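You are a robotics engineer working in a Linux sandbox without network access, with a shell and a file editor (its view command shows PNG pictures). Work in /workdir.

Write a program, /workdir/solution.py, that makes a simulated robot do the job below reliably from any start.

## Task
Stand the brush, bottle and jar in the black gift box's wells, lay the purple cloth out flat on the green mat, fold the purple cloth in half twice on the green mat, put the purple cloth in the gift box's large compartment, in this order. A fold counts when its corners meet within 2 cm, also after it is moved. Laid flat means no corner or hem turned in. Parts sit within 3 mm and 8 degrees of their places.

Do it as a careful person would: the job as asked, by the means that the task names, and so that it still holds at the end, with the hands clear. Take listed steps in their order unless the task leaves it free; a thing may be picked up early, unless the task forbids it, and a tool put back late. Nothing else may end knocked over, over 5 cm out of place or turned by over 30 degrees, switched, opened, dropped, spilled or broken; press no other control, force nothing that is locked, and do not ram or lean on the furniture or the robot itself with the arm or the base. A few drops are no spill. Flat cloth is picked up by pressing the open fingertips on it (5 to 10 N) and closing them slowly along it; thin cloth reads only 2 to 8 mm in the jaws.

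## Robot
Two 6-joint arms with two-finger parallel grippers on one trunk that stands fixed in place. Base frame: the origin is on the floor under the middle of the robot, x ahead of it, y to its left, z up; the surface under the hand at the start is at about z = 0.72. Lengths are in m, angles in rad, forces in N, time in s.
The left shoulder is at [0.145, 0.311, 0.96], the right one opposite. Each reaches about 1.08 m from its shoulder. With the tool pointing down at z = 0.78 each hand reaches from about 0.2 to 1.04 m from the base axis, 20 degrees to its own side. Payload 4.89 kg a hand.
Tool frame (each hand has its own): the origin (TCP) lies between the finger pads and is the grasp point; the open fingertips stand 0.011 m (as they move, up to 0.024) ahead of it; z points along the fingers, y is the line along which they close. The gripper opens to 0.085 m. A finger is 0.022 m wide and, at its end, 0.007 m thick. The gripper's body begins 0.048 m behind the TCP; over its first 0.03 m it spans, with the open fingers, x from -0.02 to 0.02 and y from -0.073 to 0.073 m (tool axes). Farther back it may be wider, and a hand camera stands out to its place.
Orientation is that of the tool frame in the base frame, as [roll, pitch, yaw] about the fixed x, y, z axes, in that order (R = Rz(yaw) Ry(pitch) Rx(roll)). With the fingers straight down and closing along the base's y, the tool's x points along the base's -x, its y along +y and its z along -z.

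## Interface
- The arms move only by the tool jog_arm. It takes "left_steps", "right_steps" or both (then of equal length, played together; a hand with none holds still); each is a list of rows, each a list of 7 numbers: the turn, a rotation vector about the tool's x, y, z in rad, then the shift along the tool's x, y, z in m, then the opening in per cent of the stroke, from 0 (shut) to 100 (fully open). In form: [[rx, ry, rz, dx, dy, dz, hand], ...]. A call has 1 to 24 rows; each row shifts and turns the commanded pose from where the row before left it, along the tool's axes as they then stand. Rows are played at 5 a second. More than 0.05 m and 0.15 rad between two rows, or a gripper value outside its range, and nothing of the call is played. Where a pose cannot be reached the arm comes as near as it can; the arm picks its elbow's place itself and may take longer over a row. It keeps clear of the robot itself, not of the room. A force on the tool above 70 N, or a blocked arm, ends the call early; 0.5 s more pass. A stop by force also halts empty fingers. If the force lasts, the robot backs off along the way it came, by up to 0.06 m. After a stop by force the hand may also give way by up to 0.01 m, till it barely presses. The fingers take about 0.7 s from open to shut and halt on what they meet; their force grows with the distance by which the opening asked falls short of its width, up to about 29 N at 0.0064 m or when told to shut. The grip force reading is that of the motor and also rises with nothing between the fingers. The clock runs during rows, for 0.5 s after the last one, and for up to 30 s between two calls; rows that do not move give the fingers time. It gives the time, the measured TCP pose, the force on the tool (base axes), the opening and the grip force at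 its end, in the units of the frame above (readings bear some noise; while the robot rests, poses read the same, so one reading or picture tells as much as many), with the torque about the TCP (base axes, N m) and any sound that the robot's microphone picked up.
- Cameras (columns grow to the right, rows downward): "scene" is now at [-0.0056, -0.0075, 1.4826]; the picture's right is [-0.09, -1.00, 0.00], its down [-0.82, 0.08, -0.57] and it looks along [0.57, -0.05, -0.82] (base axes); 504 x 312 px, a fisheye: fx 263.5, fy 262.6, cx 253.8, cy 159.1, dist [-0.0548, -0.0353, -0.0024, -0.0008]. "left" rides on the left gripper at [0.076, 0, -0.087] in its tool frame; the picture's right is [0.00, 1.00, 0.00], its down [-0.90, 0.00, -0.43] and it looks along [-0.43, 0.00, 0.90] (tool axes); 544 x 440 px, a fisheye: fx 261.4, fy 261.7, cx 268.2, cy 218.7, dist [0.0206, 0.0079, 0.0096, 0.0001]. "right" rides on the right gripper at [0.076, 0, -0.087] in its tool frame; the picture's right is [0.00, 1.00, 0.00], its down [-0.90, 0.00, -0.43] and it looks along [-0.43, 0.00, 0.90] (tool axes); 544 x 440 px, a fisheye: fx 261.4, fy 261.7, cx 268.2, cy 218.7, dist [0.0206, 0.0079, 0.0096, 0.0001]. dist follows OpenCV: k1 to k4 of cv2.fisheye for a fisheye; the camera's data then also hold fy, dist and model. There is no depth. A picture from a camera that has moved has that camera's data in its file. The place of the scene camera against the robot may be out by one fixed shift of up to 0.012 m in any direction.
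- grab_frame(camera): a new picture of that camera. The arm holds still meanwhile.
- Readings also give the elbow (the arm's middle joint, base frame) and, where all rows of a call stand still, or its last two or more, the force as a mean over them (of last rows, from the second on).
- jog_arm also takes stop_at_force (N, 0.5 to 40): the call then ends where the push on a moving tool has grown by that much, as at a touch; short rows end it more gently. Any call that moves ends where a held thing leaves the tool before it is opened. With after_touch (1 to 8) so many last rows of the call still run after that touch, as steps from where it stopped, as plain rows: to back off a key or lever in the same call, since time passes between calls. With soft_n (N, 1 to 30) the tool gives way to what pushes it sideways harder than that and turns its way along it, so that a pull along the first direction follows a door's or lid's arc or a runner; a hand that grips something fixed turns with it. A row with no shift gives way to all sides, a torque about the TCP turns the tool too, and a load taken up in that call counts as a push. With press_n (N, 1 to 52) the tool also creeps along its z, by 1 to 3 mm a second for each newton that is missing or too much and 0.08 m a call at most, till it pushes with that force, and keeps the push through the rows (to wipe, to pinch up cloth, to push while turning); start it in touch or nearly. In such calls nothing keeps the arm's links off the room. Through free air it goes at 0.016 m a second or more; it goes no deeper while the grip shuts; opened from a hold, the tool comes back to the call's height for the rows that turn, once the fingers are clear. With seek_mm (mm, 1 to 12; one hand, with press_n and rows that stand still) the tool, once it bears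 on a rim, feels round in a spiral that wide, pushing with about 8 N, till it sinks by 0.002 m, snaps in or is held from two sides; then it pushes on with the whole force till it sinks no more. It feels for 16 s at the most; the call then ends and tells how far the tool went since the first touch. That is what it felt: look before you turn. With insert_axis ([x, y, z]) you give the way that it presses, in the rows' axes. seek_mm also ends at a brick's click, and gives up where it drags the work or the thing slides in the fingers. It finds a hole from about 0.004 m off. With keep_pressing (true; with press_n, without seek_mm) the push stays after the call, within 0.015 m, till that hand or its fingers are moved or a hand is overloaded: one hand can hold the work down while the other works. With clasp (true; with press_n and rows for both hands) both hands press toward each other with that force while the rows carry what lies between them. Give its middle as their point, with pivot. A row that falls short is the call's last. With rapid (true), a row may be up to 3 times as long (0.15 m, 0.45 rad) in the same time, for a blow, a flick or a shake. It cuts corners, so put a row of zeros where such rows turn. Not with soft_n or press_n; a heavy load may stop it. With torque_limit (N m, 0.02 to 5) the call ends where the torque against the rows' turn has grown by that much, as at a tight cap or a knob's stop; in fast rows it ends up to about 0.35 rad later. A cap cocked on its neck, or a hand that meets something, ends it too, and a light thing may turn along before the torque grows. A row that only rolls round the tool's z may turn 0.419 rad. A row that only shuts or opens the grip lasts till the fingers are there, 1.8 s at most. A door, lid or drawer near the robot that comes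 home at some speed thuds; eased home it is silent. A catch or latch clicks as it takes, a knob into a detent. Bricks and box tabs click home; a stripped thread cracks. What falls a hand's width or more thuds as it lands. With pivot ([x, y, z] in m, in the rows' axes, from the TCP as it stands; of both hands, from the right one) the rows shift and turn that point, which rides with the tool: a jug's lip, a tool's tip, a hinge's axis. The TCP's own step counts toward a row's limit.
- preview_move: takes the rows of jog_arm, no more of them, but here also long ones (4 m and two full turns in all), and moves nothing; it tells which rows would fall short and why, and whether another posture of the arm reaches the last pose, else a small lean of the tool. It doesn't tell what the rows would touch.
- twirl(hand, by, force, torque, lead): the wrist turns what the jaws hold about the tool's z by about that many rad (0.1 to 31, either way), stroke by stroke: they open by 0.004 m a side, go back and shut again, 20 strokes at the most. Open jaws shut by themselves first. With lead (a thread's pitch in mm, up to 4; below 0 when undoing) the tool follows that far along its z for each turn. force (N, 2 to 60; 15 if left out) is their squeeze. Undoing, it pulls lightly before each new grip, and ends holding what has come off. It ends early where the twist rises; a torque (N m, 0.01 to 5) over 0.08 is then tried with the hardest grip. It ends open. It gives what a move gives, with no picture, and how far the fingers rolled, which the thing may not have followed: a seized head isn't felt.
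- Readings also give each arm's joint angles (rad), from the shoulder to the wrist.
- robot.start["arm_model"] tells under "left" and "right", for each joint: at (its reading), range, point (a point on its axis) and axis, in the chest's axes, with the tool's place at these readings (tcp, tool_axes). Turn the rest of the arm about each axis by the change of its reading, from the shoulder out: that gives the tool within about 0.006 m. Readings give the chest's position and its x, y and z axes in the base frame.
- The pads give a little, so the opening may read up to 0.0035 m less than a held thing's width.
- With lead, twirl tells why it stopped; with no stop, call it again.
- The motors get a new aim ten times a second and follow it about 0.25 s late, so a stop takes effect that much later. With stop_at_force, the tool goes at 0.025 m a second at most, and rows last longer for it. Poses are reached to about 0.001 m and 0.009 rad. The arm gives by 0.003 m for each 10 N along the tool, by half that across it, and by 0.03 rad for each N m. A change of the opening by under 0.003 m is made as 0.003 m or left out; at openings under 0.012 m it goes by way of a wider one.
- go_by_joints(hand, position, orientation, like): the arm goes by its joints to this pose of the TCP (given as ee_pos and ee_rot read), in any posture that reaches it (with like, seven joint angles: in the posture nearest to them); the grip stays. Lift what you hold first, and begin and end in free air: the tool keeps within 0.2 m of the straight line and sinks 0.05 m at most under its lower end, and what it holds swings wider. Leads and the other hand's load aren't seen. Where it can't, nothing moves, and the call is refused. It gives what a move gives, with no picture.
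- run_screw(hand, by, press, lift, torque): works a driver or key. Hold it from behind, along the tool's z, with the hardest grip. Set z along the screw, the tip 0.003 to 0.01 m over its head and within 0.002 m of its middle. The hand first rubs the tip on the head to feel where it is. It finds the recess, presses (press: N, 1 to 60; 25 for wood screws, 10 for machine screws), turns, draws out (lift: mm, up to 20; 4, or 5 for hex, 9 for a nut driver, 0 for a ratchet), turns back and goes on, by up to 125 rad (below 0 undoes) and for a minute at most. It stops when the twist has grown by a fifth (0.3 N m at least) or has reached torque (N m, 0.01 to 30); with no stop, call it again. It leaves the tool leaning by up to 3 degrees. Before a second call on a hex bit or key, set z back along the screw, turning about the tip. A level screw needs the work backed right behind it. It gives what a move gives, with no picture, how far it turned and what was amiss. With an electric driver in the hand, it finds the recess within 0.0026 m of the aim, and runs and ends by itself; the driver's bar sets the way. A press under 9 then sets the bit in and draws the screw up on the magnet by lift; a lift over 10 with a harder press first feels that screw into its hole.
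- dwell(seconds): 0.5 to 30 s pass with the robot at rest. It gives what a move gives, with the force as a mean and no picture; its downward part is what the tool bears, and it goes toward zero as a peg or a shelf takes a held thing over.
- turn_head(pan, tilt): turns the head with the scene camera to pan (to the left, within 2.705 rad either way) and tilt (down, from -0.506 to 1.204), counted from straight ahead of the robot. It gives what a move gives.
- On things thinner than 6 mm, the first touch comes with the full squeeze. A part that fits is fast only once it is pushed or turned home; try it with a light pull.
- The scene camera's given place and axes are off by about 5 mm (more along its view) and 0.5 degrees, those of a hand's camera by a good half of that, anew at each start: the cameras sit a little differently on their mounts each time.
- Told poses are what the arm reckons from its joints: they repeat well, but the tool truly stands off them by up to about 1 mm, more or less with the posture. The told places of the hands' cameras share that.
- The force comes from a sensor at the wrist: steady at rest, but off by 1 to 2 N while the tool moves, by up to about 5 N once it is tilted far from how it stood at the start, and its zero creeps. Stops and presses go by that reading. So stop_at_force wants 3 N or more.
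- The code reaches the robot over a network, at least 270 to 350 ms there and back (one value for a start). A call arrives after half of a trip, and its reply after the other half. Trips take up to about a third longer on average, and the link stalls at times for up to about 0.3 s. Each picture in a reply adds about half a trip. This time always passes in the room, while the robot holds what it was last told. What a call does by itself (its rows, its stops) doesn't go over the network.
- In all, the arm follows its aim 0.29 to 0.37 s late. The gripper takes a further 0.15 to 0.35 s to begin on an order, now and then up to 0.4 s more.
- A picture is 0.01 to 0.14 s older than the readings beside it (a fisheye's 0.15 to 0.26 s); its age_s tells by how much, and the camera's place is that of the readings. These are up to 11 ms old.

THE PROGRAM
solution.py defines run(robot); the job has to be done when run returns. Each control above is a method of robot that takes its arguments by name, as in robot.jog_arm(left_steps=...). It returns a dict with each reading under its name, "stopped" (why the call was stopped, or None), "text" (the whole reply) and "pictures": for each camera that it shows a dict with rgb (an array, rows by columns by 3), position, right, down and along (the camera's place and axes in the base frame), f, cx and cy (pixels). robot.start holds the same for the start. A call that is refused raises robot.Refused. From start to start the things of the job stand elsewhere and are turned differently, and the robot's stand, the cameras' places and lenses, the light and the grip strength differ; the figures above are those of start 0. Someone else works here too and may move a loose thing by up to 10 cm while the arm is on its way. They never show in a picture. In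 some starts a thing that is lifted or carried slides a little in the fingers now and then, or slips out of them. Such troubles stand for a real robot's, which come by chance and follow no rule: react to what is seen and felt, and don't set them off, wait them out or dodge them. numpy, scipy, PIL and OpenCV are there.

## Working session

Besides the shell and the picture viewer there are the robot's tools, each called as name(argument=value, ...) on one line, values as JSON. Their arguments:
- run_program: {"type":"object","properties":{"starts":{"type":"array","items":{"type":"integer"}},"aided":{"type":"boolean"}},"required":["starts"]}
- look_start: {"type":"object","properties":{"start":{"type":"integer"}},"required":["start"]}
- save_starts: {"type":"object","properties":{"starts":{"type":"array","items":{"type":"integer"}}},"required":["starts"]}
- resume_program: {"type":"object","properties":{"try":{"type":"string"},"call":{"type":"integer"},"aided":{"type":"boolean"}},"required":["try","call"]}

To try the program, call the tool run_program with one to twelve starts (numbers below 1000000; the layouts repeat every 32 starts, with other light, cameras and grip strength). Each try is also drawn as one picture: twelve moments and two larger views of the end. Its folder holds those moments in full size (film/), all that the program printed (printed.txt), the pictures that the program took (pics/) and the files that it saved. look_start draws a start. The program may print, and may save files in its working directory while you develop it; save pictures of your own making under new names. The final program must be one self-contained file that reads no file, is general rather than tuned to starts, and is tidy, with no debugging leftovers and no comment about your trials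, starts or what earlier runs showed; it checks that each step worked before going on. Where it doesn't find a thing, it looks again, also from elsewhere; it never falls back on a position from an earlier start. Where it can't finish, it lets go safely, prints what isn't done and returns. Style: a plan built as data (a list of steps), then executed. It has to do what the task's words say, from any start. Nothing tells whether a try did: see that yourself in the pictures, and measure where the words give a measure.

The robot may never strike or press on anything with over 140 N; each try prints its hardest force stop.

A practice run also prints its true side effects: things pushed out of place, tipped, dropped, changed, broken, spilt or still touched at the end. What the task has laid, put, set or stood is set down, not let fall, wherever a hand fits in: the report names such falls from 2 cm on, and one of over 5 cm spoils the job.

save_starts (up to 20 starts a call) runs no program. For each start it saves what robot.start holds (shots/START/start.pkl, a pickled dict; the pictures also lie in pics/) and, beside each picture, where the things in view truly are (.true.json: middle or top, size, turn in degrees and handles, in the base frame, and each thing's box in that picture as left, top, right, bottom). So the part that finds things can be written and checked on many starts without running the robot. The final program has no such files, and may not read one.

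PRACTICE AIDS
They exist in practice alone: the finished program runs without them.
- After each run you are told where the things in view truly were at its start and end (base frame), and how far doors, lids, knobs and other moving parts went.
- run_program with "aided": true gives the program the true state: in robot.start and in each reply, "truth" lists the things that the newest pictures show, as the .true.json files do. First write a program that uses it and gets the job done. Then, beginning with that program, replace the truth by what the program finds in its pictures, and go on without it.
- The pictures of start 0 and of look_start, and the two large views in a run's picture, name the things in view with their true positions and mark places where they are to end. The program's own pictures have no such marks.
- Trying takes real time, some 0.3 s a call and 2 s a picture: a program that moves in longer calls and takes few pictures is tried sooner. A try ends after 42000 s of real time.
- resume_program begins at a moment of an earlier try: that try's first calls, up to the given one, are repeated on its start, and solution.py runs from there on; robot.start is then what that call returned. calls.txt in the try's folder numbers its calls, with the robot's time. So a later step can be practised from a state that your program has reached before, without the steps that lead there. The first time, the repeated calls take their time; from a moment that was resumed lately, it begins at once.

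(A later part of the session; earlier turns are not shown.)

```bash
cd /workdir; cat dev/sheet.py dev/arms.py
```

```text
# ---------------------------------------------------------------- seeing the cloth

SIDE = 0.287                 # the cloth's edge

Tip = namedtuple("Tip", "place angle inward")


def purpleness(view):
    red, blue, _ = view.tints()
    return np.minimum(red + blue - 0.36, 2 * np.minimum(red + 0.03, blue - 0.15))


class Outline:
    """The cloth's outline from above, anticlockwise in even steps."""

    STEP = 0.002

    def __init__(self, points, cut_off):
        closed = np.vstack([points, points[:1]])
        run = np.append(0, np.cumsum(np.linalg.norm(np.diff(closed, axis=0), axis=1)))
        self.points = np.stack([np.interp(np.arange(0, run[-1], self.STEP), run, column) for column in closed.T], 1)
        shape = (self.points * 1000).astype(np.float32)
        if cv2.contourArea(shape, oriented=True) < 0:
            self.points = self.points[::-1]
        moments = cv2.moments(shape)
        self.share = moments["m00"] * 1e-6 / SIDE ** 2
        self.centre = np.array([moments["m10"], moments["m01"]]) / moments["m00"] / 1000
        self.cut_off = cut_off
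        self.corners = self._fitted_corners()
        self.sides = np.linalg.norm(np.roll(self.corners, -1, 0) - self.corners, axis=1)
        self.middle = self.corners.mean(0)
        self.reaches = np.array([((self.points - self.middle) @ unit(corner - self.middle)).max() for corner in self.corners])

    def _fitted_corners(self):
        """Where straight lines through the middle parts of the four sides meet."""
        rough, lines = rectangle_round(self.points), []
        for start, end in zip(rough, np.roll(rough, -1, 0)):
            way, span = unit(end - start), length(end - start)
            along, inward = (self.points - start) @ way, (self.points - start) @ leftward(way)
            on_side = (np.abs(along / span - 0.5) < 0.36) & (inward < 0.03)
            if on_side.sum() < 12:
                return rough
            slope, offset = np.polyfit(along[on_side], inward[on_side], 1)
            normal = leftward(way) - np.clip(slope, -0.3, 0.3) * way
            lines.append((normal, normal @ start + offset))
        return np.array([np.linalg.solve([a[0], b[0]], [a[1], b[1]]) for a, b in zip(lines[-1:] + lines, lines)])

    def halving(self, way):
        """The ends of the line that halves the outline and runs about along `way`, the second further that way."""
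        ends, across = ([pair.mean(0) for pair in np.split(self.corners[np.argsort(self.corners @ each)], 2)]
                        for each in (way, -leftward(way)))
        line = unit(sum(length(each) * each for each in (ends[1] - ends[0], leftward(across[1] - across[0]))))
        return [self.middle + line * ((end - self.middle) @ line) for end in ends]

    def beside(self, tip, toward, distance):
        """The edge so far from a tip toward another place, and the way along it."""
        index = np.linalg.norm(self.points - tip, axis=1).argmin()
        steps = np.array([distance - 0.02, distance, distance + 0.02]) / self.STEP
        before, edge, after = min((self.points[(index + (side * steps).astype(int)) % len(self.points)] for side in (1, -1)),
                                  key=lambda points: length(points[2] - toward))
        return edge, unit(after - before)

    def depth(self, points):
        """How far inside the outline each point lies."""
        shape = (self.points * 1000).astype(np.float32)
        return np.array([cv2.pointPolygonTest(shape, tuple(point * 1000), True) for point in points]) / 1000

    def tips(self, bluntest=2.4, span=0.024):
        """The places where the outline comes to a point."""
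        steps = int(span / self.STEP)
        ahead, behind = (np.arctan2(*(np.roll(self.points, shift, 0) - self.points).T[::-1]) for shift in (-steps, steps))
        angles = (behind - ahead) % (2 * np.pi)
        sharpest = ndimage.minimum_filter1d(angles, 3 * steps // 2, mode="wrap")
        return [Tip(self.points[i], angles[i], heading(ahead[i] + angles[i] / 2))
                for i in np.flatnonzero((angles == sharpest) & (angles < max(bluntest, angles.min() + 0.01)))]

    def hems(self):
        """Pairs of tips that may be the two ends of one hem, each with how much speaks against that."""
        found = []
        for first, second in itertools.permutations(self.tips(2.5), 2):
            way, span = unit(second.place - first.place), length(second.place - first.place)
            if not 0.72 * SIDE < span < 1.08 * SIDE or leftward(way) @ (self.centre - first.place) < 0:
                continue
            bulge = np.abs(self.depth(np.linspace(first.place, second.place, 12))).max()
            inward = [unit(leftward(way) + way), unit(leftward(way) - way)]
            skew = sum(abs(wrap(bearing(tip.inward) - bearing(ideal))) + 0.5 * abs(tip.angle - 1.65)
                       for tip, ideal in zip((first, second), inward))
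            ends = [Tip(tip.place, tip.angle, unit(tip.inward + ideal)) for tip, ideal in zip((first, second), inward)]
            found.append((skew + 25 * bulge + 30 * max(0.0, 0.96 * SIDE - span), ends))
        return found


def cloth_outline(views, near, half=0.4, cell=0.0015, z=TABLE + 0.002):
    """The outline that all the views agree on, or None where they show no cloth."""
    chart = Chart(near, half, cell, z)
    score = np.min([np.where(view.shows(chart.points), view.sample(purpleness(view), chart.points), np.inf) for view in views], 0)
    unseen = np.isinf(score)
    mask = ndimage.binary_opening(ndimage.binary_closing((score > 0) & ~unseen, iterations=2))
    for points, area in chart.patches(mask)[:1]:
        if area > 0.003:
            columns, rows = chart.cells(points).round().astype(int).T
            cut_off = ndimage.binary_dilation(unseen, iterations=3, border_value=1)[rows, columns].any()
            return Outline(ndimage.gaussian_filter1d(points, 1.0, axis=0, mode="wrap"), bool(cut_off))
    return None

# ---------------------------------------------------------------- the arms

STROKE = 0.085


def fingertip(opening):
    """How far the fingertips stand ahead of the TCP."""
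    return 0.024 - 0.013 * (max(opening - 0.01, 0) / 0.075) ** 2


def gripper_blocks(opening):
    """The gripper with its camera as blocks (low and high corner) in the tool's frame, for y >= 0."""
    tip, gap = fingertip(opening), opening / 2
    return np.array([[(-0.011, gap, tip - 0.038), (0.011, gap + 0.0075, tip)],
                     [(-0.014, gap, tip - 0.045), (0.014, gap + 0.016, tip - 0.026)],
                     [(-0.02, gap, -0.048), (0.02, gap + 0.031, tip - 0.045)],
                     [(-0.02, 0, -0.078), (0.02, max(gap + 0.031, 0.06), -0.048)],
                     [(-0.042, 0, -0.3), (0.042, 0.046, -0.078)],
                     [(0.04, 0, -0.13), (0.1, 0.025, -0.078)]])


def clearance(q, opening, points):
    """How far a gripper at q keeps from the points, and (but for its fingertips) from the table."""
    blocks, tool = gripper_blocks(opening), frame_of(q)
    middles, halves = blocks.mean(1), (blocks[:, 1] - blocks[:, 0]) / 2
    upward = tool.axes[2] * (1, np.sign(-tool.axes[2, 1]), 1)
    above = (q[2] + middles @ upward - halves @ np.abs(upward))[1:].min() - TABLE
    local = tool.inverse()(points)
    local[:, 1] = np.abs(local[:, 1])
    outside = np.abs(local[:, None] - middles) - halves
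    apart = np.linalg.norm(np.maximum(outside, 0), axis=2) + np.minimum(outside.max(2), 0)
    return min(above - 0.01, apart.min(initial=1.0))


class Slip(Trouble):
    """What a hand held has left it."""


class Arms:
    """Both arms, moved through poses in the base frame."""

    UPPER_ARM, FOREARM = 0.425, 0.3922
    REACH = 0.800            # shoulder to first wrist joint, a little short of a straight elbow
    FOLDED = 0.165           # the same with the elbow bent as far as it goes
    WRIST_SIDE, WRIST_OUT, WRIST_BACK = 0.1333, 0.0997, 0.242
    ROLL = 2.9

    def __init__(self, robot):
        self.robot = robot
        self.readings = dict(robot.start)
        self.grip = {hand: STROKE for hand in HANDS}
        self.mount = {camera: np.zeros(6) for camera in HANDS + ("scene",)}
        chest = np.array(robot.start["chest position"])
        self.shoulder = {hand: chest + robot.start["arm_model"][hand]["point"][0] for hand in HANDS}

    def call(self, control, **arguments):
        try:
            reply = getattr(self.robot, control)(**arguments)
        except self.robot.Refused as refusal:
            raise Trouble(f"{control} was refused: {refusal}") from None
        self.readings.update(reply)
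        DBG.note(reply)  # dbg
        return reply

    def look(self, camera):
        picture = self.call("grab_frame", camera=camera)["pictures"][camera]
        view = View(picture, self.opening(camera) if camera in HANDS else None).remounted(self.mount[camera])
        DBG.saw(self, camera, view)  # dbg
        return view

    def place(self, hand):
        return np.array(self.readings[hand + "_ee_pos"], float)

    def frame(self, hand):
        return Frame(self.place(hand), Rotation.from_euler("xyz", self.readings[hand + "_ee_rot"]).as_matrix())

    def opening(self, hand):
        return self.readings[hand + "_opening"]

    def squeeze(self, hand):
        return self.readings[hand + "_grasp_force"]

    def pose(self, hand):
        q = pose_of(self.frame(hand))
        roll = self.readings[hand + "_joint angles"][6] * (1 if hand == "left" else -1)
        about = self.posture(hand, q)[0] + roll
        q[3] = about + wrap(q[3] - about)
        return q

    def posture(self, hand, q):
        """The way the arm points with the hand at q, and how far out and up its forearm ends."""
        along = frame_of(q).axes[:, 2]
        wrist = q[:3] - self.WRIST_BACK * along - self.shoulder[hand]
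        side = self.WRIST_SIDE * (1 if hand == "left" else -1)
        azimuth = bearing(wrist) + np.arcsin(np.clip(side / length(wrist[:2]), -1, 1))
        joint = wrist - self.WRIST_OUT * unit(np.cross(along, at_height(leftward(heading(azimuth)), 0)))
        return azimuth, np.array([joint[:2] @ heading(azimuth), joint[2]])

    def stretch(self, hand, q):
        """By how much q is too far for the arm."""
        return length(self.posture(hand, q)[1]) - self.REACH

    def cramp(self, hand, q):
        """By how much q is too near for the arm."""
        return self.FOLDED - length(self.posture(hand, q)[1])

    def links(self, hand, q):
        """Points along the arm, from the shoulder to the wrist, with the hand at q."""
        azimuth, end = self.posture(hand, q)
        span = length(end)
        rise = np.arccos(np.clip((self.UPPER_ARM ** 2 + span ** 2 - self.FOREARM ** 2) / (2 * self.UPPER_ARM * span), -1, 1))
        in_plane = np.linspace(self.UPPER_ARM * heading(bearing(end) + rise), end, 6)
        points = self.shoulder[hand] + in_plane @ np.array([at_height(heading(azimuth), 0), UP])
        aside = at_height(leftward(heading(azimuth)), 0) * self.WRIST_SIDE * (-1 if hand == "left" else 1)
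        upper_arm = np.linspace(self.shoulder[hand], points[0], 4) + aside
        return np.vstack([upper_arm, points, points[-1] + aside / 2, points[-1] + aside, frame_of(q)(-UP * self.WRIST_BACK)])

    def apart(self, poses):
        """How much room is left between the two arms with the hands at these poses."""
        gripper = np.array([(0, 0, 0), (0, 0.04, -0.06), (0, -0.04, -0.06), (0.08, 0, -0.1), (0, 0, -0.16)])
        radii = np.append(np.full(13, 0.065), [0.03, 0.04, 0.04, 0.04, 0.055])
        first, second = (np.vstack([self.links(hand, q), frame_of(q)(gripper)]) for hand, q in poses.items())
        return (np.linalg.norm(first[:, None] - second, axis=2) - radii[:, None] - radii).min()

    def azimuth(self, hand, xy):
        return self.posture(hand, pose(xy, TABLE))[0]

    def unwound(self, hand, q, period=2 * np.pi):
        """Of the poses that do the same as q, the one that turns the wrist least."""
        ahead = self.posture(hand, q)[0]
        return shifted(q, yaw=ahead + wrap(q[3] - ahead, period) - q[3])

    def twist(self, hand, q):
        return abs(q[3] - self.posture(hand, q)[0])

    def leaned(self, hand, q, way=None, most=1.2):
        """q, leaning further (outward, or along `way`) just enough to be reached; None if that fails."""
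        way = unit(q[:2] - self.shoulder[hand][:2]) if way is None else way

        def excess(lean):
            return self.stretch(hand, q + pose((0, 0), 0, 0, way * lean))
        if excess(0.0) <= 0:
            return q
        if excess(most) > 0:
            return None
        return q + pose((0, 0), 0, 0, way * optimize.brentq(excess, 0.0, most, xtol=1e-3))

    def drawn_in(self, hand, q):
        """q, drawn toward the shoulder as far as the arm needs to reach it."""
        inward = unit(self.shoulder[hand][:2] - q[:2])
        return next((near for near in (shifted(q, inward * by) for by in np.arange(0, 0.3, 0.01)) if self.stretch(hand, near) <= 0), q)

    def within_reach(self, hand, q):
        """The nearest pose to q that the arm reaches: leaning outward, and drawn in if that is too little."""
        inward = unit(self.shoulder[hand][:2] - q[:2])
        q = q + pose((0, 0), 0, 0, inward * np.clip(self.cramp(hand, q) / self.WRIST_BACK, 0, 0.5))
        most = max(1.2 - length(q[4:]), 0.01)
        for step in range(150):
            reached = self.leaned(hand, shifted(q, inward * 0.004 * step), most=most)
            if reached is not None:
                ahead = self.posture(hand, reached)[0]
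                return shifted(reached, yaw=np.clip(q[3], ahead - self.ROLL, ahead + self.ROLL) - q[3])
        return q

    def play(self, paths, **options):
        """Play one (pose, opening) a row for each hand named; returns why it stopped, or None."""
        rows = {hand: [] for hand in paths}
        for hand, path in paths.items():
            before = self.frame(hand)
            for q, opening in path:
                step = before.inverse() * frame_of(q)
                rows[hand].append([*Rotation.from_matrix(step.axes).as_rotvec(), *step.place, 100 * opening / STROKE])
                before = frame_of(q)
        count = len(next(iter(rows.values())))
        for first in range(0, count, 24):
            reply = self.call("jog_arm", **{hand + "_steps": rows[hand][first:first + 24] for hand in rows}, **options)
            for hand in rows:
                self.grip[hand] = paths[hand][min(first + 24, count) - 1][1]
            if reply.get("stopped"):
                "as much as was asked" in reply["stopped"] or DBG.log("stopped", reply["stopped"][:130])  # dbg
                return reply["stopped"]
        return None

    def paths(self, routes, step=0.045):
        """Each hand's poses, row by row and in step with the other, from where it is through its route."""
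        paths = {hand: [self.pose(hand)] for hand in routes}
        for leg in range(max(len(route) for route in routes.values())):
            ends = {hand: (paths[hand][-1], route[min(leg, len(route) - 1)]) for hand, route in routes.items()}
            count = 1
            while True:
                legs = {hand: [self.within_reach(hand, a + (b - a) * i / count) for i in range(1, count + 1)]
                        for hand, (a, b) in ends.items()}
                jumps = np.concatenate([np.diff([ends[hand][0]] + legs[hand], axis=0) for hand in legs])
                over = max(np.linalg.norm(jumps[:, :3], axis=1).max() / step,
                           np.linalg.norm(jumps[:, 3:], axis=1).max() / 0.135)
                if over <= 1 or count > 200:
                    break
                count = max(count + 1, int(count * over))
            for hand in routes:
                paths[hand] += legs[hand]
        return paths

    def least_gap(self, routes):
        """How near these routes bring the arms to each other, where that is nearer than they are."""
        still, paths = {hand: self.pose(hand) for hand in HANDS}, self.paths(routes)
        gaps = np.array([self.apart({**still, **dict(zip(paths, row))}) for row in zip(*paths.values())])
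        return gaps[gaps < gaps[0] - 0.01].min(initial=np.inf)

    def move(self, routes, grips=None, step=0.045, rest=0, **options):
        """Take each hand named through its list of poses; returns why it stopped, or None."""
        grips, paths = {**self.grip, **(grips or {})}, self.paths(routes, step)
        if self.least_gap(routes) < -0.025:
            raise Trouble("the arms would get in each other's way")
        paths = {hand: path[1:] + [path[-1]] * rest for hand, path in paths.items()}
        stopped = self.play({hand: [(q, grips[hand]) for q in path] for hand, path in paths.items()}, **options)
        if stopped and "left the tool" in stopped:
            raise Slip("it slipped from the fingers")
        shortfall = max(length(self.place(hand) - paths[hand][-1][:3]) for hand in paths)
        if shortfall > 0.006 and not stopped: DBG.log("SHORT", {h: (np.round(self.pose(h), 3), np.round(paths[h][-1], 3)) for h in paths}, self.readings["text"][:200])  # dbg
        if shortfall > 0.02 and "stop_at_force" not in options:
            raise Trouble("an arm was held up on its way")
        return stopped

    def go(self, hand, *route, grip=None, **options):
        return self.move({hand: route}, None if grip is None else {hand: grip}, **options)

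    def set_grips(self, grips, rows=2):
        return self.play({hand: [(self.pose(hand), grip)] * rows for hand, grip in grips.items()})

    def raised(self, hand, z):
        """The hand's pose, lifted to z if it is lower."""
        return shifted(self.pose(hand), z=max(0.0, z - self.place(hand)[2]))
```

```bash
cd /workdir; cat dev/room.py dev/pinch.py dev/dbg.py dev/e12.py
```

```text
# ---------------------------------------------------------------- the workplace

class Workplace:
    """What is known of the table, and the ways of looking at it."""

    HIGH = TABLE + 0.38      # over everything on and beside the table
    LOW = TABLE + 0.14       # over everything on the box's board
    HANDY = 0.55             # how far ahead of the robot both hands work best
    TABLE_END = 0.745        # from the mat's middle, past the box; tall furniture stands beyond

    def __init__(self, robot):
        self.arms = Arms(robot)
        self.mat = self.box = self.box_hand = None
        self.parts, self.filled = {}, set()
        self.dice = np.random.default_rng(0)

    def spot(self, out, along):
        """The place so far out from the mat's middle, and so far along toward the box."""
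        return self.mat + out * self.out + along * self.to_box

    def parking(self, hand):
        """Where a hand waits: high up before its shoulder, and well aside of the mat."""
        aside = self.arms.shoulder[hand][1]
        if self.box_hand:
            aside = max(aside, self.spot(self.middle, 0.5 if hand == self.box_hand else -0.45)[1], key=lambda y: y * aside)
        return pose((0.5, aside), self.HIGH + 0.08)

    def route(self, hand, q, aside):
        """A way to q over everything on the table; it rises and sinks so far `aside`, toward the arm's own side."""
        arms, now = self.arms, self.arms.pose(hand)
        z = max(q[2], self.HIGH if length(now[:2] - q[:2]) > 0.33 or now[2] > self.HIGH else self.LOW)
        if not aside:
            return [arms.drawn_in(hand, arms.raised(hand, z)), arms.drawn_in(hand, shifted(q, z=z - q[2])), q]
        side = np.array([0.0, np.copysign(aside, arms.shoulder[hand][1])])
        ends = [shifted(each, z=max(self.LOW - each[2], 0.0)) for each in (now, q)]
        first, last = (shifted(each, side * (each[2] < self.HIGH)) for each in ends)
        over = [arms.drawn_in(hand, shifted(each, z=max(z - each[2], 0.0))) for each in (first, last)]
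        return [ends[0], first, *over, last, ends[1], q]

    def bring(self, poses, grip=None, staying=()):
        """Take hands to their poses, clear of each other; park any other that is not `staying`."""
        arms = self.arms
        parkers = {hand: self.parking(hand) for hand in HANDS if hand not in poses and hand not in staying
                   and length(arms.pose(hand) - self.parking(hand)) > 0.03}
        if parkers and poses and arms.least_gap({hand: self.route(hand, q, 0.0) for hand, q in {**poses, **parkers}.items()}) < 0.03:
            self.bring(parkers, staying=HANDS)
            parkers = {}
        if poses or parkers:
            for aside in (0.0, 0.12, 0.22):
                routes = {hand: self.route(hand, q, aside) for hand, q in {**poses, **parkers}.items()}
                if arms.least_gap(routes) > -0.002:
                    break
            arms.move(routes, None if grip is None else dict.fromkeys(poses, grip), rest=2)

    def park(self):
        self.bring({})

    def crowding(self, hand, q):
        """How deep the arm would come into the room beside the table, or into the other arm's, with the hand at q."""
        points = self.arms.links(hand, q)
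        beyond = (points[:, :2] - self.mat) @ self.to_box - self.TABLE_END + 0.08
        return max(0.0, np.minimum(beyond, self.HIGH - points[:, 2]).max(), 0.38 - length(q[:2] - self.arms.shoulder[OTHER[hand]][:2]))

    def handiest(self, xy):
        """The hand that works at xy with the least strain."""
        def strain(hand):
            q = pose(xy, TABLE + 0.05)
            return self.arms.stretch(hand, q) + 1.5 * self.crowding(hand, self.arms.within_reach(hand, q))
        return min(HANDS, key=strain)

    def views_of(self, hand, xy, z, turns):
        """Pictures with the hand above xy and its wrist turned several ways."""
        arms = self.arms
        ahead = arms.azimuth(hand, xy)
        turns = sorted(turns, reverse=bool(arms.pose(hand)[3] > ahead))
        views = []
        for turn in turns:
            self.bring({hand: pose(xy, z, ahead + turn)}, arms.grip[hand] if arms.squeeze(hand) > 3 else STROKE)
            views.append(arms.look(hand))
        return views

    def head_views(self, pans=(0.45, -0.45, 0.0), tilt=0.92):
        self.park()
        views = []
        for pan in pans:
            self.arms.call("turn_head", pan=pan, tilt=tilt)
            views.append(self.arms.look("scene"))
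        return views

    def survey(self, attempt):
        """Find the mat and the box with the head's camera."""
        views = self.head_views(np.array([0.45, -0.45, 0.0]) * (1 + 0.5 * attempt), 0.92 + 0.15 * (-1) ** attempt * attempt)
        corners = mat_corners(views)
        if corners is None:
            raise Trouble("the green mat is not in sight")
        self.mat = corners.mean(0)
        score, self.box = max((box_roughly(view, self.mat, 0.6) for view in views), key=lambda found: found[0])
        if score < 0.5:
            raise Trouble("the gift box is not in sight")
        ways = [unit(side) for side in corners - np.roll(corners, 1, 0)]
        self.to_box = max(ways, key=lambda way: way @ (self.box.place[:2] - self.mat))
        self.out = max(leftward(self.to_box), -leftward(self.to_box), key=lambda way: way[0])
        self.left = leftward(self.out)
        self.box_hand = "left" if self.to_box @ self.left > 0 else "right"
        self.middle = self.HANDY - self.mat @ self.out
        DBG.log("mat", self.mat, "out", self.out, "box", score, self.box.place)  # dbg

    def calibrate(self, attempt):
        """Measure how each hand's camera sits on its mount, from views of the mat's lines."""
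        arms = self.arms
        for hand in HANDS:
            offset = self.mat - arms.shoulder[hand][:2]
            centre = self.mat - unit(offset) * np.clip(length(offset) - 0.65, -0.06, 0.12)
            arms.mount[hand], views = np.zeros(6), []
            for turn, aside, height in ((-2.0, 0.07, 0.28), (0.0, -0.07, 0.28), (2.0, 0.07, 0.28), (2.2, -0.05, 0.14),
                                        (0.7, 0.06, 0.14), (-0.7, -0.06, 0.14), (-2.2, 0.0, 0.14)):
                xy = centre + aside * leftward(unit(offset))
                views += self.views_of(hand, xy, TABLE + height + 0.01 * attempt, [turn])
            error = mount_error(views, centre)
            DBG.log("mount", hand, error * 1000)  # dbg
            if length(error[:3]) > 0.016 or length(error[3:]) > 0.035:
                raise Trouble(f"the {hand} camera's views of the mat do not agree")
            arms.mount[hand] = error

    def find_box(self, hand):
        """Measure where the box stands now, looking wider for it if it has gone from its place."""
        guess = self.box
        for attempt in range(4):
            views = self.views_of(hand, guess((0.09, 0.0, 0.0))[:2], self.LOW + 0.01, (-1.57, 0.0, 1.57))
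            box, share = box_closely(views, guess, self.filled)
            DBG.box(box, share)  # dbg
            if share > 0.55 and length(box.place - guess.place) < 0.03:
                for part in PARTS:
                    if part.well in self.filled:
                        self.parts[part.name] = box * self.box.inverse() * self.parts[part.name]
                self.box = box
                return views
            if share > 0.55:
                guess = box
            elif attempt < 2:
                view, = self.views_of(hand, guess.place[:2], self.HIGH, [1.5 * attempt])
                guess = box_roughly(view, guess.place, 0.15)[1]
            else:
                guess = max((box_roughly(view, self.mat, 0.6) for view in self.head_views()), key=lambda found: found[0])[1]
        raise Trouble("the gift box could not be measured")

    def find_part(self, part):
        """Find roughly where a part is, with ever wider looks."""
        known = self.parts.get(part.name)
        centre = self.box.place[:2] if known is None else known.place[:2]
        away = unit(centre - self.arms.shoulder[self.handiest(centre)][:2])
        for xy in (centre, centre + 0.15 * away, (centre + self.mat) / 2, centre - 0.15 * away):
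            views = self.views_of(self.handiest(xy), xy, self.HIGH - 0.03, (-2.0, 0.0, 2.0))
            for each in PARTS:
                if each is part or each.name not in self.parts:
                    frame, overlap = spot_part(each, views, xy, 0.42)
                    DBG.part("spot", each, frame, overlap)  # dbg
                    if overlap > 0.45:
                        self.parts[each.name] = frame
                    elif each is part:
                        self.parts.pop(part.name, None)
            if part.name in self.parts:
                return
        raise Trouble(f"the {part.name} is not in sight")

    def measure_part(self, part, hand):
        """Measure a part from close by; False if it is not near where it was last seen."""
        for _ in range(3):
            xy = self.parts[part.name](UP * part.height / 2)[:2]
            views = self.views_of(hand, xy, self.LOW, (-1.57, 0.0, 1.57))
            frame, overlap = spot_part(part, views, xy, 0.14)
            if overlap > 0.45:
                frame, overlap = part_closely(part, views, frame, (1.5, 0.8))
            DBG.part("measure", part, frame, overlap)  # dbg
            if overlap <= 0.45:
                return False
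            self.parts[part.name] = frame
            if length(frame(UP * part.height / 2)[:2] - xy) < 0.025 and overlap > 0.58:
                return True
        return False

    def floor(self, xy):
        """How far above the table the fingertips would come to bear at xy."""
        inside = (np.abs(self.box.inverse()(at_height(xy, TABLE))[:2]) < BOX[:2] / 2).all()
        return self.box(COMPARTMENT)[2] - TABLE if inside else 0.0

    def obstacles(self, but=None):
        """Points on the box and on the parts."""
        rim = oblong(BOX[:2] - BOX_WALL, 0.004)[0]
        clouds = [self.box(at_height(rim, z)) for z in (BOX[2], BOX[2] - 0.012)]
        for part in PARTS:
            if part is not but and part.name in self.parts:
                points = np.vstack([piece.points for piece in part.pieces])
                if not part.round:
                    points = at_height(oblong((part.width, 0.1), 0.005)[0], part.height)
                clouds.append(self.parts[part.name](points))
        return np.vstack(clouds)

    def free_round(self, offset, half):
        """How far the box and the parts keep from an oblong at that offset from the mat's middle."""
        points = (self.obstacles()[:, :2] - self.mat) @ np.transpose([self.out, self.to_box])
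        return (np.abs(points - offset) - half).max(1).min()

    def on_mat(self, points):
        return bool((np.abs((points - self.mat) @ np.transpose([self.out, self.to_box])) < MAT / 2).all())

# ---------------------------------------------------------------- hands on the cloth

# The fingers are set down round `place`, `opening` apart along `inward`, and meet `shift` further that way.
# They may be turned off that line by up to `swing`.
Pinch = namedtuple("Pinch", "place inward opening shift swing", defaults=[0.0, 0.0])


def pinch_at(edge, inward, margin, opening, swing=0.7):
    """A pinch whose outer finger starts `margin` inside the cloth's edge, while the inner one stands still."""
    return Pinch(edge + (margin + opening / 2) * inward, inward, opening, opening / 2, swing)


def trailing(hang, run):
    """A path of (way still to go, height) that sweeps the hem of hanging cloth along for `run`, and lays it out."""
    return [(hang + run + 0.02, hang + 0.03), (hang + run, hang - 0.008),
            (0.9 * hang + 0.25 * run, 0.9 * hang - 0.008), (0.45 * hang, 0.42 * hang)]


class Pincher:
    """Looks at the cloth, pinches it up, carries it and lets it go."""

    def __init__(self, room):
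        self.room, self.arms = room, room.arms
        self.seen_at = None

    def holds(self, hand):
        return self.arms.grip[hand] == 0 and self.arms.opening(hand) > 0.001 and self.arms.squeeze(hand) > 3

    def holding(self):
        return [hand for hand in HANDS if self.holds(hand)]

    def fingertips(self, hand):
        return self.arms.frame(hand)(UP * fingertip(self.arms.opening(hand)))

    def watch(self, hand, xy, height=0.33, turns=(0.0,), z=TABLE + 0.002):
        """The cloth's outline as one hand's camera shows it from above xy, or None."""
        room, arms, views = self.room, self.arms, []
        for turn in sorted(turns, reverse=bool(arms.pose(hand)[3] > arms.azimuth(hand, xy))):
            yaw = arms.azimuth(hand, xy) + turn
            over = pose(xy + heading(yaw) * (0.066 - 0.12 * height), TABLE + height, yaw)
            room.bring({hand: over}, STROKE, staying=self.holding())
            views.append(arms.look(hand))
        return cloth_outline(views, xy, z=z)

    def find(self, height=0.33, **how):
        """The whole outline of the cloth, which lies free; looked for ever further afield."""
        room, xy = self.room, self.seen_at
        elsewhere = [room.spot(room.middle + out, along) for along in (-0.3, 0.05, 0.4) for out in (0.1, -0.12)]
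        if xy is None:
            outline = cloth_outline(room.head_views(), room.mat, 0.8, 0.004)
            xy = elsewhere.pop(0) if outline is None else outline.centre
        for _ in range(10):
            outline = self.watch(room.handiest(xy), xy, height, **how)
            if outline is not None and not outline.cut_off:
                self.seen_at = outline.centre
                return outline
            if outline is not None:
                xy, height = outline.centre, min(height + 0.05, 0.45)
            elif elsewhere:
                xy, height = elsewhere.pop(0), 0.38
        self.seen_at = None
        raise Trouble("the purple cloth is not in sight")

    def tips_at(self, xy, height, yaw, lean, opening):
        """The pose with the fingertips over xy, the lowest of them `height` above the table."""
        axes = frame_of(pose(xy, 0, yaw, lean)).axes
        rise = np.abs(axes[2, :2]) @ (0.011, opening / 2 + 0.007)
        place = at_height(xy, TABLE + height + rise) - axes[:, 2] * fingertip(opening)
        return pose(place, place[2], yaw, lean)

    def lean_for(self, hand, xy, height, opening=0.0, least=(0.0, 0.0)):
        """How the hand must lean, from `least` on outward, to have its fingertips there."""
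        leans = least + np.arange(0, 1.2, 0.02)[:, None] * unit(xy - self.arms.shoulder[hand][:2])
        return next((lean for lean in leans if self.arms.stretch(hand, self.tips_at(xy, height, 0.0, lean, opening)) <= 0), leans[-1])

    def reaching(self, hand, xy, height, yaw, lean=(0.0, 0.0), opening=0.0):
        """The same, leaning as the arm needs it, and higher where the gripper would meet something."""
        obstacles = self.room.obstacles()
        for extra in np.arange(0, 0.1, 0.004):
            q = self.tips_at(xy, height + extra, yaw, self.lean_for(hand, xy, height + extra, opening, lean), opening)
< truncated lines 288-344 >
...(-1, 2)).reshape(chart.size, -1)
        telling = view.shows(chart.points) & (np.abs(depth) > 0.007)
        wrong = ((view.sample(purpleness(view), chart.points) > 0) != (depth > 0))[telling]
        wrong.sum() > 3 and DBG.log("     still there", wrong.sum(), telling.sum())  # dbg
        return wrong.sum() <= 0.05 * telling.sum() + 3

    def approach(self, poses, openings, outline=None):
        """Bring the fingertips to just above their places; given an outline, see that the cloth has not been moved."""
        self.room.bring({hand: shifted(q, z=0.07) for hand, q in poses.items()}, STROKE, staying=self.holding())
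        if outline and not all(self.still_there(hand, outline, q[:2]) for hand, q in poses.items()):
            raise Trouble("the purple cloth has been moved")
        self.arms.move({hand: [shifted(q, z=0.035), shifted(q, z=0.016)] for hand, q in poses.items()}, openings, rest=2)

    def touch_down(self, hands, force=4):
        """Lower the hands till one of them bears."""
        self.arms.move({hand: [shifted(self.arms.pose(hand), z=-0.035)] for hand in hands}, step=0.008, stop_at_force=force)

    def stroking(self, hand, inward, gaps, shift):
        """Rows that set the fingers to these gaps along the table, and move the hand inward by `shift` of each change."""
        q, line = self.arms.pose(hand), unit(self.arms.frame(hand).axes[:2, 1])
        line *= np.sign(line @ inward)
        return [(shifted(q, line * shift * (gaps[0] - gap), fingertip(gap) - fingertip(gaps[0])), gap) for gap in gaps]

    def nip(self, pinches, press):
        """Press the open fingertips on the cloth, close them along it and lift; returns the hands that missed."""
        arms = self.arms
        self.touch_down(pinches)
        shares = np.concatenate([np.ones(4), np.linspace(1, 0, 9), np.zeros(3)])
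        for _ in range(2):
            if not arms.play({hand: self.stroking(hand, pinch.inward, shares * min(arms.opening(hand), pinch.opening), pinch.shift / pinch.opening)
                              for hand, pinch in pinches.items()}, press_n=press):
                break
        DBG.log("     press", [(hand, np.round(arms.readings[hand + "_force"], 1), round(self.fingertips(hand)[2] - TABLE, 4)) for hand in pinches])  # dbg
        with contextlib.suppress(Slip):
            arms.move({hand: [shifted(arms.pose(hand), z=0.015)] for hand in pinches}, step=0.008, rest=1)
        DBG.log("     nip", [(hand, arms.pose(hand)[3:].round(2), arms.opening(hand), self.holds(hand)) for hand in pinches])  # dbg
        return [hand for hand in pinches if not self.holds(hand) or arms.opening(hand) < 0.0014]

    def pinch(self, pinches, outline=None, turn=0.0, again=True):
        """Take hold of the cloth; with `again`, a hand that misses has a second and wider try."""
        arms, poses = self.arms, self.best_poses(pinches, turn)[1]
        if poses is None:
            raise Trouble("there is no room to pinch the purple cloth")
        self.approach(poses, {hand: pinches[hand].opening for hand in poses}, outline)
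        missed = self.nip(pinches, 7)
        if missed and again:
            wider = {hand: pinches[hand]._replace(opening=pinches[hand].opening + 0.012, shift=pinches[hand].shift * 1.25) for hand in missed}
            arms.set_grips({hand: wider[hand].opening for hand in missed})
            arms.move({hand: [shifted(poses[hand], pinch.shift / 4 * pinch.inward, 0.016)] for hand, pinch in wider.items()}, rest=1)
            missed = self.nip(wider, 9)
        elif missed:
            self.unpinch({hand: pinch.inward for hand, pinch in pinches.items()}, 0.055, 0.0)
        if missed:
            raise Trouble("the fingers missed the purple cloth")

    def carry(self, legs, **options):
        """Take the hands through legs of {hand: pose}, and see that they still hold the cloth."""
        self.arms.move({hand: [leg[hand] for leg in legs] for hand in legs[0]}, **options)
        if not all(self.holds(hand) for hand in legs[0]):
            raise Slip("the purple cloth slipped from the fingers")

    def legs(self, ends, turns, lead, path, opening=0.0):
        """The poses along a path of (way still to go, height) to `ends`, with each hand's yaw and lean as in `turns`."""
        return [{hand: self.reaching(hand, end - lead * back, height, turns[hand][0], turns[hand][1:], opening)
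                 for hand, end in ends.items()} for back, height in path]

    def draw_out(self, legs):
        self.carry(legs[:1], rest=2)
        self.carry(legs[1:], step=0.025)

    def shake(self, hands):
        arms, swing = self.arms, 0.09 * self.room.out
        arms.play({hand: [(arms.within_reach(hand, shifted(arms.pose(hand), -swing * k)), 0.0) for k in (1, 0, 1, 0, 0)]
                   for hand in hands}, rapid=True)

    def let_go(self, hands, opening=0.045, ahead=(0.0, 0.0)):
        arms = self.arms
        arms.play({hand: [(shifted(arms.pose(hand), np.multiply(ahead, share)), opening) for share in (0.0, 0.3, 0.7, 1.0)] for hand in hands})
        arms.move({hand: [shifted(arms.pose(hand), z=0.05)] for hand in hands})

    def unpinch(self, inwards, opening, shift, press=4):
        """Press the fingertips down and open them, the hand moving outward by `shift` of that, which smooths a ridge."""
        arms = self.arms
        self.touch_down(inwards, 3)
        gaps = np.concatenate([[0.0], np.linspace(0.012, opening, 7), [opening]])
        rows = {hand: self.stroking(hand, inward, gaps, shift) for hand, inward in inwards.items()}
        arms.play({hand: [(rows[hand][0][0], arms.grip[hand])] * 2 + rows[hand][1:] for hand in rows}, press_n=press)
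        DBG.log("     unpinch", [(hand, np.round(arms.readings[hand + "_force"], 1), round(self.fingertips(hand)[2] - TABLE, 4)) for hand in inwards])  # dbg
        arms.move({hand: [shifted(arms.pose(hand), z=0.05)] for hand in inwards})

import time, os, pickle, traceback
class _Dbg:
    def __init__(self):
        self.f = open('log.txt', 'w'); self.n = 0; self.arms = None; self.truth = {}; self.t0 = time.time(); self.views = 0
        os.makedirs('d', exist_ok=True)
    def now(self):
        return self.arms.readings['t'] if self.arms else 0
    def log(self, *a):
        with np.printoptions(precision=4, suppress=True, linewidth=200):
            print('%6.1f' % self.now(), *a, file=self.f, flush=True)
    def note(self, r):
        for t in r.get('truth') or []:
            self.truth[t['name']] = t
    def saw(self, arms, cam, view):
        self.arms = arms; self.note(arms.readings); self.views += 1
        view.id = self.views; view.cam = cam; self.last = view
        pickle.dump(dict(view={k: v for k, v in view.__dict__.items()}, truth=dict(self.truth), readings={k: v for k, v in arms.readings.items() if k not in ('pictures', 'truth', 'text', 'arm_model')}), open('d/v%03d.pkl' % self.views, 'wb'))
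    def corners(self):
        t = self.truth.get('purple cloth')
        return None if t is None else np.array(t['own_corners'])
    def cloth(self, tag):
        t = self.truth.get('purple cloth')
        if t:
            c = np.array(t['own_corners'])
            self.log(tag, 'TRUE open', t['lies_open'], 'top', t['top_z'], 'sides', np.linalg.norm(c - np.roll(c, -1, 0), axis=1).round(3), t['own_corners'], {k: v for k, v in t.items() if k not in ('name','centre','corners','own_corners','lies_open','top_z','box')})
    def pic(self, tag, view, centre, half=0.27, marks=(), outline=None, z=0.722, size=360):
        ch = Chart(centre, half, 2 * half / size, z)
        im = view.sample(view.rgb, ch.points).copy()
        P = lambda p: tuple(int(round(x)) for x in ch.cells(p[:2]))
        if outline is not None:
            for p in outline[::3]: cv2.circle(im, P(p), 0, (255, 255, 255), -1)
        c = self.corners()
        if c is not None:
            for p in c: cv2.circle(im, P(p), 4, (255, 255, 0), 1)
        for p in marks: cv2.drawMarker(im, P(p), (255, 0, 0), cv2.MARKER_CROSS, 9, 1)
        im = np.ascontiguousarray(im.transpose(1, 0, 2)[::-1, ::-1])
        self.save(tag, im)
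    def save(self, tag, im):
        self.n += 1
        cv2.imwrite('d/%03d_%s.png' % (self.n, tag), im[..., ::-1])
    NAMES = {'brush': 'velvet brush', 'bottle': 'cleaner bottle', 'jar': 'stylus gel jar'}
    def box(self, box, share):
        t = self.truth.get('black gift box')
        self.log('box', round(share, 2), t and ((box.place - t['centre'] + UP * 0.015) * 1000).round(1), t and round(np.degrees(wrap(bearing(box.axes[:, 0]) - np.radians(t['yaw']))), 1), 'tilt', round(np.degrees(box.tilt()), 1))
    def part(self, tag, part, frame, overlap):
        t = self.truth.get(self.NAMES[part.name])
        self.log(tag, part.name, round(overlap, 2), frame and t and ((frame(UP * part.height / 2) - t['centre']) * 1000).round(1), frame and round(np.degrees(frame.tilt())), t and t['tilt'])
    def inhand(self, tag, fitter, part, hand, held):
        v = fitter.arms.look(hand); t = self.truth.get(self.NAMES[part.name]); tool = fitter.arms.frame(hand)
        want = tool * held.inverse(); f, o = part_closely(part, [v], want, (3, 1.5, 0.8)); m = UP * part.height / 2
        self.log('  inhand', tag, 'v', v.id, 'true', t and ((t['centre'] - want(m)) @ tool.axes * 1000).round(1), t and t['tilt'], 'seen', ((f(m) - want(m)) @ tool.axes * 1000).round(1), round(o, 2), 'open', fitter.arms.opening(hand))
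        self.save(tag + part.name, v.rgb[100:380, 130:410])
    def seat(self, part):
        t, b = self.truth.get(self.NAMES[part.name]), self.truth.get('black gift box')
        if t and b:
            self.log('  TRUE seat', part.name, ((np.array(t['centre']) - b['centre'] + UP * (0.015 - part.height / 2)) @ turned(UP * np.radians(b['yaw'])) * 1000).round(1), 'tilt', t['tilt'], 'box', b['centre'], b['yaw'])
    def state(self, tag, room, outline=None, half=0.22, marks=()):
        """true corners in the table's frame (out, to_box, height), mm"""
        t = self.truth.get('purple cloth')
        if t:
            c = np.array(t['own_corners']); r = np.c_[(c[:, :2] - room.mat) @ room.out, (c[:, :2] - room.mat) @ room.to_box, c[:, 2] - TABLE]
            self.log(tag, 'v', self.views, 'open', t['lies_open'], 'top', round((t['top_z'] - TABLE) * 1000), 'sides', (np.linalg.norm(c - np.roll(c, -1, 0), axis=1) * 1000).round().astype(int), (r * 1000).round().astype(int).tolist())
        if outline is not None:
            self.log('     seen', round(outline.share, 2), (outline.sides * 1000).round().astype(int), 'reach', (outline.reaches * 1000).round().astype(int))
            self.pic(tag, self.last, outline.centre, half, marks, None)
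    def held(self, tag, arms, hands, way, pic=False):
        """true corners against the fingertips (along way, leftward, up), mm"""
        self.truth.pop('purple cloth', None); v = arms.look(hands[0])
        if self.corners() is None: arms.look('scene')
        c = self.corners()
        if c is None: return
        for h in hands:
            d = c - arms.frame(h)(UP * 0.024); near = np.argsort(np.linalg.norm(d, axis=1))[:2 if len(hands) == 2 else 4]
            self.log('    ', tag, h, 'opening', arms.opening(h), (np.c_[d[near, :2] @ way, d[near, :2] @ leftward(way), d[near, 2]] * 1000).round().astype(int).tolist())
        if pic: self.save(tag, v.rgb[60:400, 100:440])
    def rel(self, tag, arms, hands, way, pic=False):
        """all true corners against the middle of the fingertips (along way, leftward, up), mm"""
        self.truth.pop('purple cloth', None); v = arms.look(hands[0])
        if self.corners() is None: arms.look('scene')
        c = self.corners()
        if c is None: return
        d = c - np.mean([arms.frame(h)(UP * 0.024) for h in hands], 0)
        self.log('    ', tag, 'v', v.id, [arms.opening(h) for h in hands], (np.c_[d[:, :2] @ way, d[:, :2] @ leftward(way), d[:, 2]] * 1000).round().astype(int).tolist())
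        if pic: self.save(tag, v.rgb[20:420, 40:504])
    first = 0.0; packet = False
    def closeup(self, tag, hands, xy, height):
        hands.watch(hands.room.handiest(xy), xy, height, (-1.3, 1.3)); self.log('     closeup', tag, 'v', self.views)
    def folded(self, times, way):
        c = self.corners()
        if c is None: return 0.0
        R = np.c_[way, leftward(way)]
        if times == 1:
            pairs = min(([(0, 1), (3, 2)], [(0, 3), (1, 2)]), key=lambda ps: sum(length(c[a] - c[b]) for a, b in ps))
            self.log('FOLDED1', [(round(length(c[a] - c[b]) * 1000), (np.append((c[a] - c[b])[:2] @ R, (c[a] - c[b])[2]) * 1000).round().astype(int).tolist()) for a, b in pairs])
            return max(length(c[a] - c[b]) for a, b in pairs)
        else:
            self.log('FOLDED2', round(np.linalg.norm(c[:, None] - c, axis=2).max() * 1000), (np.c_[(c - c.mean(0))[:, :2] @ R, c[:, 2] - TABLE] * 1000).round().astype(int).tolist())
DBG = _Dbg()
START = int(os.getcwd().split('start')[-1]) if 'start' in os.getcwd() else 0


ORDER = [0, 3, 4, 6, 9, 10, 16, 19, 20, 23, 25, 31]
K = ORDER.index(START) if START in ORDER else 0
ST = [("open", 0.012, 0.045, 0.0, 0.5), ("open", 0.012, 0.045, 0.025, 0.5), ("spine", 0.004, 0.052, 0.0, 0.5), ("open", 0.006, 0.05, 0.012, 0.3)]


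def variant(k):
    return dict(back=[0.015, 0.008][k // 6 % 2], pin=[0.75, 0.5][k // 3 % 2], corner=[(0.015, 0.042), (0.011, 0.046)][k % 2], edge=0.0, cap=1180,
                fold=[(0.016, 0.05, 0.06), (0.016, 0.044, 0.03), (0.02, 0.05, 0.09)][k % 3], taut=[0.0, 0.002][k // 2 % 2], stow=ST[k % 4])


V = variant(K)
PARTS_TOO = True


def run(robot):
    room = Workplace(robot); DBG.arms = room.arms; DBG.note(robot.start); hands = Pincher(room); S = Spreader(hands); fitter = Fitter(room)
    steps = [room.survey, room.calibrate] + [lambda k, p=p: fitter.stand(p, k) for p in PARTS if PARTS_TOO]
    for step in steps:
        for k in range(4):
            try:
                step(k); break
            except Trouble as t:
                DBG.log('TROUBLE', t)
                with contextlib.suppress(Trouble):
                    fitter.put_down()
                    room.arms.move({h: [room.arms.raised(h, room.LOW)] for h in HANDS})
            except Exception:
                DBG.log(traceback.format_exc()); print('crash'); break
    F = Folder(hands)
    DBG.log('PARTS DONE real', time.time() - DBG.t0)
    for k in range(K, K + 60, 5):
        V.update(variant(k)); DBG.log(V)
        try:
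            o = S.lay_flat(); DBG.log('FLAT')
            o = F.fold_once(o)
            o = F.fold_again(o)
            DBG.packet = k % 2
            F.stow(o)
        except Trouble as t:
            DBG.log('TROUBLE', t); S.put_down()
        except SystemExit:
            S.put_down(); break
        except Exception:
            DBG.log(traceback.format_exc()); print('crash'); break
        if DBG.now() > V['cap'] - 120: break
    DBG.log('real', time.time() - DBG.t0)
```

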